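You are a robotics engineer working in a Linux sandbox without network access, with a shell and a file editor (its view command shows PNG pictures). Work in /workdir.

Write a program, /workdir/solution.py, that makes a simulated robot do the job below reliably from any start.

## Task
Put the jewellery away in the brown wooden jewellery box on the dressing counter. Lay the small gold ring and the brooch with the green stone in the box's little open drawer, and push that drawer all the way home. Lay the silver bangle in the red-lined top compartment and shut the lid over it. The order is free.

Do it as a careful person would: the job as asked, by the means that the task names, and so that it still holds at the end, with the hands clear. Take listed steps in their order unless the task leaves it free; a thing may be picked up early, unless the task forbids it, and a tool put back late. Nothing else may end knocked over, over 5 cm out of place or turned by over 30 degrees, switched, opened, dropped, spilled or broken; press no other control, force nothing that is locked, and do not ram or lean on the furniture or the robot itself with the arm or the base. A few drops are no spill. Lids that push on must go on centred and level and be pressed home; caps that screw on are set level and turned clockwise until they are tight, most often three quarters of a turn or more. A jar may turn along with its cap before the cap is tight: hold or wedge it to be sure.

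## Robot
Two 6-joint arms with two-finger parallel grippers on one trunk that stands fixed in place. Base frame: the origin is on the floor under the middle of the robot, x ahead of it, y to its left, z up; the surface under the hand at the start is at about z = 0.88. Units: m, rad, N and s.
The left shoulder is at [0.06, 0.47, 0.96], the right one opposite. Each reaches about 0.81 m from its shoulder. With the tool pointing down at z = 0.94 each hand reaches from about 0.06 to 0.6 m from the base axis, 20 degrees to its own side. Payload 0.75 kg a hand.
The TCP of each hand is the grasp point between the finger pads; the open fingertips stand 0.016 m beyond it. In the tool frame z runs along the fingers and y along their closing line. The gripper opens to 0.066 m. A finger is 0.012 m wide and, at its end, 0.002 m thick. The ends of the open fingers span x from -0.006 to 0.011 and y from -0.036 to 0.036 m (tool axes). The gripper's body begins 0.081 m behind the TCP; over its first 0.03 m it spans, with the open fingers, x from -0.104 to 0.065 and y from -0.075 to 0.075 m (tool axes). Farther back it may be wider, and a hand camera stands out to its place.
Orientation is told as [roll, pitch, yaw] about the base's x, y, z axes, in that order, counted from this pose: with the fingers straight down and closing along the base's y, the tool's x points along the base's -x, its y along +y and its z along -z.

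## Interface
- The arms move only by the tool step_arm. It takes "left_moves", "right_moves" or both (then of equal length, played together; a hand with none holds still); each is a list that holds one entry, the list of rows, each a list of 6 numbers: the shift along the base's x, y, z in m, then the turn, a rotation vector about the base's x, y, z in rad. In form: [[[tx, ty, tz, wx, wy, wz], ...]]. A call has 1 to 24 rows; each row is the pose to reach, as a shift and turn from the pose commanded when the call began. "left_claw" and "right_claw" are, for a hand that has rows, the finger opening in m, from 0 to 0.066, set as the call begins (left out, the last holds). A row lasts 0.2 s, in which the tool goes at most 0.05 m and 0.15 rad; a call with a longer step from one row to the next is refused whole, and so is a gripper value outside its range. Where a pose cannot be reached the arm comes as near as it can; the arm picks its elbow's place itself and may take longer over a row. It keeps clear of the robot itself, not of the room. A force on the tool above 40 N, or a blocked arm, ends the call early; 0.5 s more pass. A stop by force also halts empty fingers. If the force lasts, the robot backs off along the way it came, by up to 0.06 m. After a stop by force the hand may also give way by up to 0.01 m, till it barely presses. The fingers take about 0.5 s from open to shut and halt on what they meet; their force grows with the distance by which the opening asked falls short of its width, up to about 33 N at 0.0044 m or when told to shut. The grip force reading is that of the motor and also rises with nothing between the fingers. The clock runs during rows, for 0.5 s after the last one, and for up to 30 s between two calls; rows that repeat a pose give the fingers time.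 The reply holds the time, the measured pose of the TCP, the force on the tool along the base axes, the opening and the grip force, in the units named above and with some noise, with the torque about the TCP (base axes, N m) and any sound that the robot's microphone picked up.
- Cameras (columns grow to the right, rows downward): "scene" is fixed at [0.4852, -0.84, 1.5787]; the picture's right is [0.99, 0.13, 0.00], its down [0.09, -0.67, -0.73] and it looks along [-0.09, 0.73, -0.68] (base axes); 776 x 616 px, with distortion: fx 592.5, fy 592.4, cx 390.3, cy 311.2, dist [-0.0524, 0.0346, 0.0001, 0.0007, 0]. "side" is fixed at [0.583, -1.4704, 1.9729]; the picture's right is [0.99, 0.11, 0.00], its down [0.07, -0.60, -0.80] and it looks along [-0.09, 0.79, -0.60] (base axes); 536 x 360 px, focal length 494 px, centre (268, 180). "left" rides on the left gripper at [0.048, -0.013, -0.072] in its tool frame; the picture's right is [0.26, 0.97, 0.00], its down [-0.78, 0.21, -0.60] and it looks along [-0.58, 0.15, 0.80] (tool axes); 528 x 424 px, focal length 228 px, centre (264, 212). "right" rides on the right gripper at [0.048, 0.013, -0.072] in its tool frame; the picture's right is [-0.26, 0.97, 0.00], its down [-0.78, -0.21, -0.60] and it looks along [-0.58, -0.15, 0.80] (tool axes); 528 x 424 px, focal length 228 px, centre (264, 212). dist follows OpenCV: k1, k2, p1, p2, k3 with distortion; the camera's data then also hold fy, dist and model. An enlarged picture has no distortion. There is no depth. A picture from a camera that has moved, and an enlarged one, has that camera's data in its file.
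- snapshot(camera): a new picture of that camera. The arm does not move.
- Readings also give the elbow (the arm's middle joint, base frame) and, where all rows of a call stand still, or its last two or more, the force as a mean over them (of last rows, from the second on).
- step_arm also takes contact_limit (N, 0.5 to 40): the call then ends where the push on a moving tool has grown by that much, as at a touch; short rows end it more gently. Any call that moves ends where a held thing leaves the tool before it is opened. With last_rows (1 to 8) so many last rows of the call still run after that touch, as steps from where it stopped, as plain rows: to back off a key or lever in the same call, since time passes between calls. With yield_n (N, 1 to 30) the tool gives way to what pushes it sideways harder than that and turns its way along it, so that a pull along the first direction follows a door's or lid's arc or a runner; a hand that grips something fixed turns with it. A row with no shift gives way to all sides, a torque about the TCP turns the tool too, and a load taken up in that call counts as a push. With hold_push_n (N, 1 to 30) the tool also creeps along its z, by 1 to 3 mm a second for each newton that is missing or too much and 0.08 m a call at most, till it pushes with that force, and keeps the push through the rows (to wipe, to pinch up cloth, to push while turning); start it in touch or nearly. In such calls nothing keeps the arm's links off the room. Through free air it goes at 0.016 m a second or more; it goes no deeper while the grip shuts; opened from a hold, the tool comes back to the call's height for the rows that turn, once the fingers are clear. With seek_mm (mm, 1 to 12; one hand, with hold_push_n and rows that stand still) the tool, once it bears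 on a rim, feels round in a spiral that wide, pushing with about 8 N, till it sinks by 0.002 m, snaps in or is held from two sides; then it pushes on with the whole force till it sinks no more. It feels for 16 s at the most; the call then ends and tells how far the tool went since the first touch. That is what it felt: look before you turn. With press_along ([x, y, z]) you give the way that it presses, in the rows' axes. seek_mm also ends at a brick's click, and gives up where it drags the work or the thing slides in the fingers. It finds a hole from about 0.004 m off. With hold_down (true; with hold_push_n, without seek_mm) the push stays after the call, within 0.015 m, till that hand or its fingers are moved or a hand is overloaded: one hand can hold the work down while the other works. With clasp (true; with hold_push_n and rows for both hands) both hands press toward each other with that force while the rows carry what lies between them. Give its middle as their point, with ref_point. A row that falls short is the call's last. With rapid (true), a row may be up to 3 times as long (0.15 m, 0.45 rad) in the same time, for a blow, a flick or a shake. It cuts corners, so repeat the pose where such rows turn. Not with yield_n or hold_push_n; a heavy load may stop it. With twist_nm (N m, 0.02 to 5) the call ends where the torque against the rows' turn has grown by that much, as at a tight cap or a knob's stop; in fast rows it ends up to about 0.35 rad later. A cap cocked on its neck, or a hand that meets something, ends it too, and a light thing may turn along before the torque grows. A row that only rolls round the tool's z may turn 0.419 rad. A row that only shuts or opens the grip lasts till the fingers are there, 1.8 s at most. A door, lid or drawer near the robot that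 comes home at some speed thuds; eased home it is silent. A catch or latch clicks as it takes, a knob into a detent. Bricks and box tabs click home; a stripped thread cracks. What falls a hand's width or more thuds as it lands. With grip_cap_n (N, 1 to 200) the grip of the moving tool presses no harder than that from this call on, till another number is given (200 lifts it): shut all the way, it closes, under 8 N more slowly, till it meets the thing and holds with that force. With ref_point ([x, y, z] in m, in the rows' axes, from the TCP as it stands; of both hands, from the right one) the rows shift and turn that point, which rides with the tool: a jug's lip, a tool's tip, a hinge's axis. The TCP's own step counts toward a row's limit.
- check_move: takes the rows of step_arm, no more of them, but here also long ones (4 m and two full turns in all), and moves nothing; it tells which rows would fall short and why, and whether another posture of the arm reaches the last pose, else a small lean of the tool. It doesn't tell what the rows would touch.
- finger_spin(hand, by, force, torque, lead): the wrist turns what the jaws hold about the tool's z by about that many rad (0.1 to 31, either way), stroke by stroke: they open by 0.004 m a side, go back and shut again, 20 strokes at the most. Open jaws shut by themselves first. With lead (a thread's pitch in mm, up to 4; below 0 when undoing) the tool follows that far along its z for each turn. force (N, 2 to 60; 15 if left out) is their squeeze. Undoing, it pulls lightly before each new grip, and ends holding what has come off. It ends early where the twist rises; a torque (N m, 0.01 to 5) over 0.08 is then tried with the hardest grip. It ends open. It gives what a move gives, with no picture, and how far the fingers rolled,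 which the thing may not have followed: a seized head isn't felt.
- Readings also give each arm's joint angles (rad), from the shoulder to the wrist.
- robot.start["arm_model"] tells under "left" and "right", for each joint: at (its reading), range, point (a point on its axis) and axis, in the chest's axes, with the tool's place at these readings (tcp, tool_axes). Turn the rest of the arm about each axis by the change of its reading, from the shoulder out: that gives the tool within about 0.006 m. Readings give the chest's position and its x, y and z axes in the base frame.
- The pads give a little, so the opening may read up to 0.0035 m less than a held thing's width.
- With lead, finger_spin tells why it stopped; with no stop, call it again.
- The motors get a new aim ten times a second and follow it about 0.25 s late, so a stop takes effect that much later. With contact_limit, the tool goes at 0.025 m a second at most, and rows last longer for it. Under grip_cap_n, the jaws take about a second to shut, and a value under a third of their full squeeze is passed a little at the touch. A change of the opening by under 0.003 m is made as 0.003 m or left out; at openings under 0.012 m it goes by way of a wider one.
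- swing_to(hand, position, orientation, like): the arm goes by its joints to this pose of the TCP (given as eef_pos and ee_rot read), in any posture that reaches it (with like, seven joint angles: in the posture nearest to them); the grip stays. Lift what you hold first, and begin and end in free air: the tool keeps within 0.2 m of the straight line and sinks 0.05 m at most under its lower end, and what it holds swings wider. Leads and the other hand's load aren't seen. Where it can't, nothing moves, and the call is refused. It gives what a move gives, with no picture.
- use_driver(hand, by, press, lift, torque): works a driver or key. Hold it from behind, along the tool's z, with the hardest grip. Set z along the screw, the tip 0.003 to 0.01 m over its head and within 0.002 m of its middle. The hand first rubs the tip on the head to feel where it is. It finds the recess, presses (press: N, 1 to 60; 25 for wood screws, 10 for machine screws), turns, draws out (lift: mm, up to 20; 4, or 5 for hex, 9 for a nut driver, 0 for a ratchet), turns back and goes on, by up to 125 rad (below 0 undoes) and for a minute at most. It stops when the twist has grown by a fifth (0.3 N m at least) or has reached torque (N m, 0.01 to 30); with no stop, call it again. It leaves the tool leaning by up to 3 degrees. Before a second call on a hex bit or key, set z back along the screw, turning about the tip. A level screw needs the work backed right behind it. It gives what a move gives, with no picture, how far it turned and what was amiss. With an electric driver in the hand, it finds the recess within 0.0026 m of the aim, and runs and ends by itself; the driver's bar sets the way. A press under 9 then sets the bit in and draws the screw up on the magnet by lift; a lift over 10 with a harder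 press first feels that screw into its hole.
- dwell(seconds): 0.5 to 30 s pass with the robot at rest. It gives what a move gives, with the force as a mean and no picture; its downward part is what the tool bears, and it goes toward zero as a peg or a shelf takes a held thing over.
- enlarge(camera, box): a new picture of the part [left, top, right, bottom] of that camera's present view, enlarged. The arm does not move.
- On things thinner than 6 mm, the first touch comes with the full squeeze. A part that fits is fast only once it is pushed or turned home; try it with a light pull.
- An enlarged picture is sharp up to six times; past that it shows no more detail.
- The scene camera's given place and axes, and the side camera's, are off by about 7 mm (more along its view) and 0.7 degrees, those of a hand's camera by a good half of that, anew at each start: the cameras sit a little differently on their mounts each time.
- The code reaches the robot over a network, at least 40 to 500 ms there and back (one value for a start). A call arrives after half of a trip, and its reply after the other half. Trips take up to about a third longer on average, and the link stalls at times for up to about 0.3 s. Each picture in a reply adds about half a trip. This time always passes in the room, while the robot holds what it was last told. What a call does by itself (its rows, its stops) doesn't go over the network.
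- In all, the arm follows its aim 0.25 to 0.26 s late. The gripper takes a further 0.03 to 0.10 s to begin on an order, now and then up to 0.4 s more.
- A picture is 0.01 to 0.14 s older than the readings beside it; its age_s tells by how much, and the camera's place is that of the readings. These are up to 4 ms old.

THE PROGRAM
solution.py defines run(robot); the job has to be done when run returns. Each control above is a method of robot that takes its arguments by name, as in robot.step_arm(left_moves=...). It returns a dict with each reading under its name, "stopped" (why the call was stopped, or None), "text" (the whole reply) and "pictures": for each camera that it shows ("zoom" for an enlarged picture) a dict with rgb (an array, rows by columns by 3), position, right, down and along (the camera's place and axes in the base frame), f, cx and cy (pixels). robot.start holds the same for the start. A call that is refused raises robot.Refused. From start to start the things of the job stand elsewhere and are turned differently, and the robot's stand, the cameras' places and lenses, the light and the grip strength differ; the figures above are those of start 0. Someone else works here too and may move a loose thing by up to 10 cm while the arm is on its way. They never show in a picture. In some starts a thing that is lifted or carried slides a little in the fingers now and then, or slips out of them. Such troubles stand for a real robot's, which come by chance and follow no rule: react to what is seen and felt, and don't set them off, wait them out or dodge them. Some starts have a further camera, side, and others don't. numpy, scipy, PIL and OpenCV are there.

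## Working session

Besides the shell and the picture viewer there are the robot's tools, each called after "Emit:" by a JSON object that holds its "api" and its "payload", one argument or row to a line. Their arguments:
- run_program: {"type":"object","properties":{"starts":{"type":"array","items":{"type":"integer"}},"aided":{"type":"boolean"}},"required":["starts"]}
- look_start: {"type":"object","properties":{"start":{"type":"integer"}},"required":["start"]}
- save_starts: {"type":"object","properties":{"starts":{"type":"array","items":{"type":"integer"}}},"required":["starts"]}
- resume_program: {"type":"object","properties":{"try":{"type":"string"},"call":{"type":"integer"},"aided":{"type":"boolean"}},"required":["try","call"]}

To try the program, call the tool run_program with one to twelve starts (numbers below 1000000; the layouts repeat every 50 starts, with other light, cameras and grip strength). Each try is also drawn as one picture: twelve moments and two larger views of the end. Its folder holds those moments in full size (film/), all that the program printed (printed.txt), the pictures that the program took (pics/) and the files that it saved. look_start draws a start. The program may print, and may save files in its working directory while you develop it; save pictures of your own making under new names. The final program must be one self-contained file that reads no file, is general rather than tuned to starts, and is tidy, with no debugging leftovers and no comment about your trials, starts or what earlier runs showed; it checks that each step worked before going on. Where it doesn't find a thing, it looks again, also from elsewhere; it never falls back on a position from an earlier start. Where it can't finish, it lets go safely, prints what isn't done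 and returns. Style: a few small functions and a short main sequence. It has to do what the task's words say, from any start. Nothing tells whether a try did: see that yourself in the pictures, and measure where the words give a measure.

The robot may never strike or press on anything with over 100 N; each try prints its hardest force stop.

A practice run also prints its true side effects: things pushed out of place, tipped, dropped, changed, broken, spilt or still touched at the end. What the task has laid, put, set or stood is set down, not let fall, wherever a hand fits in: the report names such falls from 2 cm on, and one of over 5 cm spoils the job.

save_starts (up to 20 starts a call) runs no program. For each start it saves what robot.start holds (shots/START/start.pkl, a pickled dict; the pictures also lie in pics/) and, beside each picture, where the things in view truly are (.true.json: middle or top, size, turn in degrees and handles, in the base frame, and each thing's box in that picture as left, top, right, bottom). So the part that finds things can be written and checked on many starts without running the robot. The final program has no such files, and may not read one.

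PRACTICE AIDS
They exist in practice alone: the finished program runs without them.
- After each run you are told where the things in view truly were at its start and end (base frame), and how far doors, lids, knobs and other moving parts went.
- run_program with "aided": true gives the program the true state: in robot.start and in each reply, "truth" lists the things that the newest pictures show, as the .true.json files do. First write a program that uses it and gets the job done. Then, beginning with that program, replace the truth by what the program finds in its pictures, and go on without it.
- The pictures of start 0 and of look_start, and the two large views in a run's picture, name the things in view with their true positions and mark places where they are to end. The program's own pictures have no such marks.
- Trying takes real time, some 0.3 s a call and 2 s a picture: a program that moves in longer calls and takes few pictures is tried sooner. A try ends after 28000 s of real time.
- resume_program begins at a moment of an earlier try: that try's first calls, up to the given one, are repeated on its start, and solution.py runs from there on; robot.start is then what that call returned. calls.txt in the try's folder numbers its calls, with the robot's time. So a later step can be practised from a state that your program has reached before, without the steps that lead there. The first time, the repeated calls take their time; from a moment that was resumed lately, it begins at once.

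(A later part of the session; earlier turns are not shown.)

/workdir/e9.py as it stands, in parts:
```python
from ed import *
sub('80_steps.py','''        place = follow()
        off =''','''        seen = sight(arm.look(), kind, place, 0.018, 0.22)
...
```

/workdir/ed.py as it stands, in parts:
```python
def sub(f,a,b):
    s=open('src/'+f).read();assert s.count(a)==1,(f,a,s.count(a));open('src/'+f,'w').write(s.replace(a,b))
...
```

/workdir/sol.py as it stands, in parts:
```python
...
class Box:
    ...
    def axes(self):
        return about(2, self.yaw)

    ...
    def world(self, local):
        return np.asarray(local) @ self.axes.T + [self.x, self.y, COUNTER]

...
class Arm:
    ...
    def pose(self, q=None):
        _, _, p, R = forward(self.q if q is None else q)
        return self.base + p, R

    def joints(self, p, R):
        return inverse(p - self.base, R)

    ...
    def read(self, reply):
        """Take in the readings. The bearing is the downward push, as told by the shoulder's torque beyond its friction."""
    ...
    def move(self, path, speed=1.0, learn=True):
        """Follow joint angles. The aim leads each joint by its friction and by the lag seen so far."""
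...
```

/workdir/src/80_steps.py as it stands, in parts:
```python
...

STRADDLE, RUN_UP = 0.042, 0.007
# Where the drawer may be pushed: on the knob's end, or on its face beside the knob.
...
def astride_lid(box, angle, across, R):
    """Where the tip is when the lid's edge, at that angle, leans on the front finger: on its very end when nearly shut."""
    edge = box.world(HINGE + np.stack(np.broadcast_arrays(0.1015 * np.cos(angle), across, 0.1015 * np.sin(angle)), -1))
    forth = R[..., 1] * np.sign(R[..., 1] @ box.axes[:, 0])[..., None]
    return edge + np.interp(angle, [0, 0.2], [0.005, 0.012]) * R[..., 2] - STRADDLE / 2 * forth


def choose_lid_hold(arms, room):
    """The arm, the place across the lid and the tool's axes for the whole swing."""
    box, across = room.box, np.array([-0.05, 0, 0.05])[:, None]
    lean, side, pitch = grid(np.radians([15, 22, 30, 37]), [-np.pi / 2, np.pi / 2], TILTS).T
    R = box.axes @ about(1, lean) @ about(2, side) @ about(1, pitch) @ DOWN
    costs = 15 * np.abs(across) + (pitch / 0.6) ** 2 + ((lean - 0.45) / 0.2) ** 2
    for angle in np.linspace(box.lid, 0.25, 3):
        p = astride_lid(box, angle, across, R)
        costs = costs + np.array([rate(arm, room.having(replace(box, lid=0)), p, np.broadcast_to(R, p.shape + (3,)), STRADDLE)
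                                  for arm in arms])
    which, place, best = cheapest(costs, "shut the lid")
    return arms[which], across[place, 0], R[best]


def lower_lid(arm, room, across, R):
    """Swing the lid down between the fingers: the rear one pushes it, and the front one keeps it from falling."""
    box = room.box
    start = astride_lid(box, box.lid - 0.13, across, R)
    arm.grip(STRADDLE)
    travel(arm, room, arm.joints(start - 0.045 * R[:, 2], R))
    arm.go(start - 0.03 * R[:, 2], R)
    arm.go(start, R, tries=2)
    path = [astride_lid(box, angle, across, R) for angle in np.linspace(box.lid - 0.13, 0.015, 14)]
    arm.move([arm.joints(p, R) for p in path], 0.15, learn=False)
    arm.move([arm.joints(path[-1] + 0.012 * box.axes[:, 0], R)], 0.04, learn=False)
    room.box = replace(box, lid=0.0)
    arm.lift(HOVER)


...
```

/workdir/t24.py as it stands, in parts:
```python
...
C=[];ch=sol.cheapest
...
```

```bash
cd /workdir; cat t43.py; sed -n 1,60p t24.py; cat devsol.py; cat resume.txt
```

```text
from t24 import *
def desc(box,R):
    l=box.axes.T@R;return '%d,%d,%.1f'%(np.degrees(np.arcsin(-l[0,2])),np.degrees(np.arcsin(l[1,2])),abs(l[0,0]))
for s in eval(sys.argv[1]):
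    arms,room,pieces=world(s);room.box.lid=0;box=room.box;o=[]
    try:
        a,strokes,hold=choose_shutting(arms,room);out=box.drawer;o=[a.name[0]]
        for e,sp,F,L in strokes:
            at(a,at_drawer(box,out+RUN_UP,sp,F),F,0,0);at(a,at_drawer(box,e,sp,L),L,0,0);out=e
            o+=['%d %s (%d) > %s (%d)|'%(sp[1]*1e3,desc(box,F),TG[-2][0],desc(box,L),TG[-1][0])]
    except Trouble as e: o=[e]
    print(s,C[-1],*o,flush=True)
"""offline: the whole plan on true layouts"""
from t11 import *
import pickle
C=[];ch=sol.cheapest
def c2(c,w): C.append(round(float(c.min()),1));return ch(c,w)
sol.cheapest=c2
sol.snags=lambda view,kind,place,ways:np.zeros(len(ways))
LOG=[];TG=[]
def real(P,rad):
    P=P-[*sol.RXY,COUNTER];o=[]
    def sd(a,b): return np.hypot(np.maximum(a,0),np.maximum(b,0))+np.minimum(np.maximum(a,b),0)
    for x,y,r,h in((-.01,.425,.045,.056),(-.007,-.25,.06,.061),(.015,.16,.024,.022),(-.005,.855,.016,.061),(-.005,-.435,.024,.16)): o.append(sd(norm(P[...,:2]-[x,y])-r,P[...,2]-h))
    o.append(sd(.06-P[...,0],P[...,2]-.115))
    return round(1e3*float((np.min(o,0)-rad).min()))
def at(arm,p,R,w,tag):
    P,rad,_=arm.balls(arm.joints(p,R),w,.005);TG.append((real(P,rad),tag))
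def goto(arm,room,q,tag):
    t=time.time()
    try: path=find_path(arm,room,q)
    except Trouble as e:
        print('   PATH',tag,e);arm.reading=q.copy();return ''
    full=np.r_[[arm.q],path];dense=np.array([np.interp(np.linspace(0,len(full)-1,150),range(len(full)),k) for k in full.T]).T
    pts,rad,mar=arm.balls(dense,arm.opening,.007);gap=room.gaps(pts,rad).min(-1);TG.append((real(pts,rad),tag[1]+"~"));gb=(room.box.distance(pts)-rad).min(-1);tip=arm.pose(dense)[0]
    far=(norm(tip-tip[0])>.04)&(norm(tip-tip[-1])>.04)
    LOG.append(dict(tag=tag,arm=arm.name,tip=tip,gap=gap,gb=gb,far=far,load=bool(arm.load),box=room.box.state,front=room.front,t=time.time()-t,q=dense))
    arm.reading=q.copy()
    return ' [gap %d z %d edge %d]'%(1e3*gap[far].min() if far.any() else 99,1e3*(tip[:,2].max()-COUNTER),1e3*(tip[:,0].min()-room.front))
def look(arm,room,place,s):
    goto(arm.other,room,arm.other.rest,(s,'park')) if not arm.other.parked else 0
    arm.opening=OPEN;box=room.box
    if place is None or norm(box.local(place)[:2]-[.03,0])<.09: q=viewpoint(arm,room,box.world([.05,0,.035]),(.25,.32,.39),box.axes@[.25,0,.97])
    else:
        toward=(arm.base-place)*[.5,.5,0]+UP;q=viewpoint(arm,room,place,(.2,.26,.34),toward/norm(toward))
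    C.pop();goto(arm,room,q,(s,'view'))
def stow(s,arms,room,pieces,kind,laid):
    place=pieces.pop(kind);o=kind.name[:2]+':'
    for _ in range(3):
        look(min(arms,key=lambda a:norm(a.base-place)+.15*a.parked),room,place,s)
        arm,middle,R,spot=choose_grip(arms,room,kind,place,None,homes(room.box,kind,laid),list(pieces.values()));tot=C.pop()
        if not arm.other.parked: goto(arm.other,room,arm.other.rest,(s,'park'))
        arm.opening=kind.width+SPARE;p=resting_tip(kind,place,R,middle);goto(arm,room,arm.joints(p+HOVER*UP,R),(s,'take'));at(arm,p,R,arm.opening,'take'+kind.name[:2])
        arm.opening=kind.width;arm.load=Load(kind,middle*[0,1,0]+(place+kind.half*UP-p)@R*[1,0,1],R.T)
        place,R2,askew=choose_laying(arm,room,homes(room.box,kind,laid) if spot is None else spot[None]);c=C.pop()
        p=resting_tip(kind,place,R2,arm.load.middle,askew);boxed=place[2]>COUNTER+.005;at(arm,p,R2,kind.width+RELEASE,'lay'+kind.name[:2])
        pts,rad,_=arm.balls(arm.joints(p,R2),kind.width+RELEASE,.003);g=(room.box.distance(pts)-rad).min()
        o+=' %s%.0f>%s %.1f/g%d/a%d'%(arm.name[0].upper(),tot,'home' if spot is None else 'lid' if boxed else '(%d,%d)'%tuple(place[:2]*1e3),c,min(g*1e3,99),np.degrees(askew))
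        o+=goto(arm,room,arm.joints(p+(HOVER+.02*boxed)*UP,R2),(s,'carry'+kind.name));arm.load=None
        if spot is None: laid[kind]=room.box.local(place);look(arm,room,None,s);return o
    return o+' FAIL'
if __name__=='__main__':
  for s in eval(sys.argv[1]):
    arms,room,pieces=world(s);laid={};o=[];t=time.time()
    try:
        o.append(stow(s,arms,room,pieces,BANGLE,laid))
        a,ac,R=choose_lid_hold(arms,room);o.append('lid %s%.0f'%(a.name[0],C.pop()))
        if not a.other.parked: goto(a.other,room,a.other.rest,(s,'park'))
        a.opening=STRADDLE;goto(a,room,a.joints(astride_lid(room.box,room.box.lid-.13,ac,R)-.045*R[:,2],R),(s,'lid'))
        room.box.lid=0;a.reading=a.joints(astride_lid(room.box,0,ac,R)+HOVER*UP,R);look(a,room,None,s)
        for k in(BROOCH,RING): o.append(stow(s,arms,room,pieces,k,laid))
        a,strokes,hold=choose_shutting(arms,room);o.append('dr %s%.0f'%(a.name[0],C.pop()))
import sys,shutil,importlib.util,pickle,glob; sys.path.insert(0,'/workdir')
import dev,traceback
def load(path):
    sp=importlib.util.spec_from_file_location('sol',path);m=importlib.util.module_from_spec(sp);sys.modules['sol']=m;sp.loader.exec_module(m);return m
def resume(sol,r):
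    """find the checkpoint whose readings are those of robot.start"""
    import os
    lines=[l.split() for l in open('/workdir/resume.txt')]
    run,n=[l for l in lines if l[0].split('_')[1]==os.getcwd().split('_')[-1]][0] if '_start' in os.getcwd() else lines[0]
    if 'clock' not in r.last: r.last={'clock':0}
    cks=sorted(glob.glob(f'/workdir/runs/{run}/ck_*.pkl'));f=f'/workdir/runs/{run}/ck_{int(n):03d}.pkl';job=pickle.load(open(f,'rb'))
    for o in(job,*job.arms): o.robot=r
    skip=[cks.index(f)];att=job.attempt;reset=sol.Arm.reset_aim;sol.Arm.reset_aim=lambda a:None
    def attempt(self,step):
        skip[0]-=1
        if skip[0]>=0: return True
        sol.Arm.reset_aim=reset;return real(self,step)
    real=sol.Job.attempt;sol.Job.attempt=attempt;cls=sol.Job
    cls.__new__=lambda c,*a:job;cls.__init__=lambda *a:None
def run(robot):
    shutil.copy('/workdir/sol.py','sol_used.py');sol=load('sol_used.py');r=dev.Logged(robot)
    load_trace=importlib.util.spec_from_file_location('tr','/workdir/tracer.py');t=importlib.util.module_from_spec(load_trace);load_trace.loader.exec_module(t)
    t.install(sol,r,open('trace.txt','w'))
    try:
        if robot.start.get('clock',9)>1: resume(sol,r)
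        sol.run(r)
    except Exception: print(traceback.format_exc()[-900:])
012_start1 271
012_start16 188
012_start12 259
012_start15 241
012_start29 251
012_start38 212
```

```bash
cd /workdir; cat ed.py; cat > /tmp/e.py <<'EOF'
import sys; sys.path.insert(0,'/workdir')
from ed import *
sub('80_steps.py','np.interp(angle, [0, 0.2], [0.005, 0.012])','np.interp(angle, [0, 0.2, 0.6, 1], [0.004, 0.012, 0.012, 0.017])')
sub('80_steps.py','np.radians([15, 22, 30, 37])','np.radians([22, 30, 37])')
sub('80_steps.py','STRADDLE, RUN_UP = 0.042, 0.007','STRADDLE, RUN_UP = 0.046, 0.007')
sub('80_steps.py','box.lid - 0.13, 0.015, 14)','box.lid - 0.13, 0.03, 14)')
sub('80_steps.py','''    arm.move([arm.joints(path[-1] + 0.012 * box.axes[:, 0], R)], 0.04, learn=False)
''','''    arm.move([arm.joints(arm.pose()[0] + 0.012 * box.axes[:, 0], R)], 0.04, learn=False)
''')
EOF
python /tmp/e.py; sh build.sh; cat > t58.py <<'EOF'
from t24 import *
for s in eval(sys.argv[1]):
    arms,room,pieces=world(s);box=room.box
    try:
        a,ac,R=choose_lid_hold(arms,room);l=box.axes.T@R
        print(s,a.name[0],C[-1],int(ac*1e3),int(np.degrees(np.arctan2(-l[0,2],-l[2,2]))),end=' | ',flush=True)
    except Trouble as e: print(s,e,C[-1],end=' | ')
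EOF
time python t58.py "range(40)"
```

```text
def sub(f,a,b):
    s=open('src/'+f).read();assert s.count(a)==1,(f,a,s.count(a));open('src/'+f,'w').write(s.replace(a,b))
def between(f,a,b,new):
    s=open('src/'+f).read();i=s.index(a);j=s.index(b,i);open('src/'+f,'w').write(s[:i]+new+s[j:])
0 l 0.9 0 21 | 1 l 0.1 0 22 | 2 l 0.1 0 22 | 3 l 0.1 0 22 | 4 l 0.1 0 22 | 5 r 0.5 0 22 | 6 l 0.6 0 29 | 7 l 0.2 0 21 | 8 l 0.2 0 29 | 9 l 0.1 0 21 | 10 l 0.2 0 21 | 11 l 0.4 0 29 | 12 l 0.9 0 21 | 13 l 0.9 0 29 | 14 r 0.6 0 30 | 15 l 0.1 0 29 | 16 r 1.6 0 22 | 17 r 2.0 -50 30 | 18 l 0.1 0 22 | 19 l 0.3 0 22 | 20 l 0.1 0 22 | 21 l 0.1 0 21 | 22 l 0.1 0 22 | 23 l 0.1 0 22 | 24 l 0.9 0 22 | 25 l 0.1 0 22 | 26 r 0.2 0 29 | 27 l 0.1 0 29 | 28 l 0.1 0 22 | 29 l 0.1 0 22 | 30 l 0.1 0 29 | 31 l 0.4 0 22 | 32 l 2.2 -50 22 | 33 l 0.3 0 22 | 34 l 0.2 0 29 | 35 l 2.4 0 22 | 36 l 0.2 0 22 | 37 l 0.1 0 21 | 38 l 1.0 0 29 | 39 r 1.5 -50 30 | 
real	0m26.127s
user	0m24.929s
sys	0m1.474s
```

```bash
cd /workdir; cmp solution.py devsol.py; python -c "import ast;ast.parse(open('sol.py').read())"; cat tracer.py
```

```text
"""wraps sol's functions to write a trace (dev only)"""
import numpy as np,time,traceback,pickle
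def install(sol,r,out):
    np.set_printoptions(precision=1,suppress=True,linewidth=220)
    mm=lambda v:(np.asarray(v)*1e3).round(1)
    def log(*a): print('%3d %5.1f'%(r.n,r.last['clock']),*a,file=out,flush=True)
    def wrap(o,name,after=None,before=None):
        if not hasattr(o,name): return
        f=getattr(o,name)
        def g(*a,**k):
            if before: before(*a,**k)
            try: v=f(*a,**k)
            except sol.Trouble as t:
                if not hasattr(t,'told'): log('TROUBLE in',name,t);t.told=1
                raise
            if after: after(v,*a,**k)
            return v
        setattr(o,name,g)
    def tr(name):
        t=r.truth.get(name);return '' if not t else ('T',mm(t['centre']),'tilt %s'%t.get('tilt'),t.get('now',''))
    def trbox():
        T=r.truth
        if 'jewellery box' not in T: return ''
        return 'T',mm(T['jewellery box']['centre'][:2]),(T['jewellery box']['yaw']-90)%360,T.get('jewellery box drawer',{}).get('now'),T.get('jewellery box lid',{}).get('now')
    def box(b): return mm([b.x,b.y]),'yaw %.1f drawer %.1f lid %.1f'%(np.degrees(b.yaw)%360,b.drawer*1e3,np.degrees(b.lid))
    def ang(R):
        y,p,x=sol.Rotation.from_matrix(R@sol.DOWN).as_euler('ZXY',degrees=True);return '(yaw %.0f roll %.0f pitch %.0f)'%(y,p,x)
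    st={'shares':[],'spots':[]}
    def heard(v,a,*x,**k):
        for l in r.last['text'].split('\n'):
            if l.startswith('heard'): log('HEARD',l)
    wrap(sol.Arm,'send',heard)
    wrap(sol.Arm,'move',lambda v,a,path,*x,**k:log('    mv',a.name[0],len(path),'tip',mm(a.pose()[0]),'e',mm(a.pose()[0]-a.pose(path[-1])[0]),'F',np.round(r.last[a.name+'_contact_force']),'bear %.1f bend %.2f'%(a.bearing,a.q[2])))
    wrap(sol.Arm,'grip',lambda v,a,w:w or log('    grip',a.opening,r.last[a.name+'_finger_force']))
    wrap(sol.Arm,'see_box',lambda v,a,*x,**k:log('  see_box',a.name[0],st['shares'],'dtip',mm(a.pose()[0]-st['p']),*box(v),*trbox()),lambda a,*x,**k:st.update(p=a.pose()[0],shares=[]))
    wrap(sol,'fit_outline',lambda v,*a,**k:st['shares'].append(round(float(v[2]),2)))
    wrap(sol,'fit_box',lambda v,*a,**k:st.setdefault('sv',[]).append(round(float(v[1]),2)))
    wrap(sol.Job,'survey',lambda v,j:log('survey',*box(j.room.box),st.pop('sv'),*trbox()))
    wrap(sol,'spot_piece',lambda v,*a,**k:st['spots'].extend(v))
    top=lambda:[(round(s,2),mm(p).round().astype(int).tolist()) for s,p in sorted(st['spots'],key=lambda x:-x[0])[:2]]
    clear=lambda *a,**k:st.update(spots=[])
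    wrap(sol,'candidates',lambda v,view,b,kind,*a:log('  cand',kind.name,[(round(s,2),mm(p).round().astype(int).tolist()) for s,p in v[:2]],*tr(kind.name)[:2]))
    wrap(sol,'sight',lambda v,view,kind,place,*a:log('  sight',kind.name,None if v is None else mm(v-place),top()[:1],*tr(kind.name)),clear)
    wrap(sol.Arm,'learn_height',lambda v,a,pt,d,h:log('  height %.1f -> %.1f'%((pt[2]-h)*1e3,(v[2]-h)*1e3),'moved',mm(v-pt)))
    wrap(sol,'touch_down',lambda v,a,p,*x,**k:log('  touch off',mm(v-p)[2]))
    wrap(sol,'press_home',lambda v,a,p,R,way:log('  pressed',mm((a.pose()[0]-p)@way)))
    wrap(sol,'drawer_by_knob',lambda v,view,b:log('  knob',mm(v),'fit',mm(b.drawer),'cam',mm(b.local(view.p))))
    wrap(sol,'cheapest',lambda v,c,what:c.min()>2.5 and log('  cost',what,'%.1f'%c.min()))
    wrap(sol,'take',lambda v,a,*x:log('took',mm(a.load.middle),a.opening),lambda a,room,kind,place,middle,R:log('TAKE',a.name,kind.name,mm(place),mm(middle[1]),ang(R)))
    wrap(sol,'choose_laying',lambda v,a,room,*x:log('LAY',a.name,mm(v[0]),'local',mm(room.box.local(v[0])),ang(v[1]),'askew %.0f'%np.degrees(v[2])))
    wrap(sol,'push_drawer',None,lambda a,room,end,spot,F,R:log('DRAWER',a.name,end,mm(spot),ang(F),ang(R)))
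    wrap(sol,'hold_down',None,lambda a,room,p,R:log('HOLD',a.name,mm(room.box.local(p)),ang(R)))
    wrap(sol,'lower_lid',None,lambda a,room,across,R:log('LID',a.name,across,ang(R)))
    for n in('find_path','lay_in_box','set_on_counter','check_hold'): wrap(sol,n)
    for n in('stow','shut_lid','shut_drawer','find'): wrap(sol.Job,n)
    def keep(job,*a):
        for o in(job,*job.arms): o.robot=None
        pickle.dump(job,open('ck_%03d.pkl'%r.n,'wb'))
        for o in(job,*job.arms): o.robot=r
    wrap(sol.Job,'attempt',None,keep)
```

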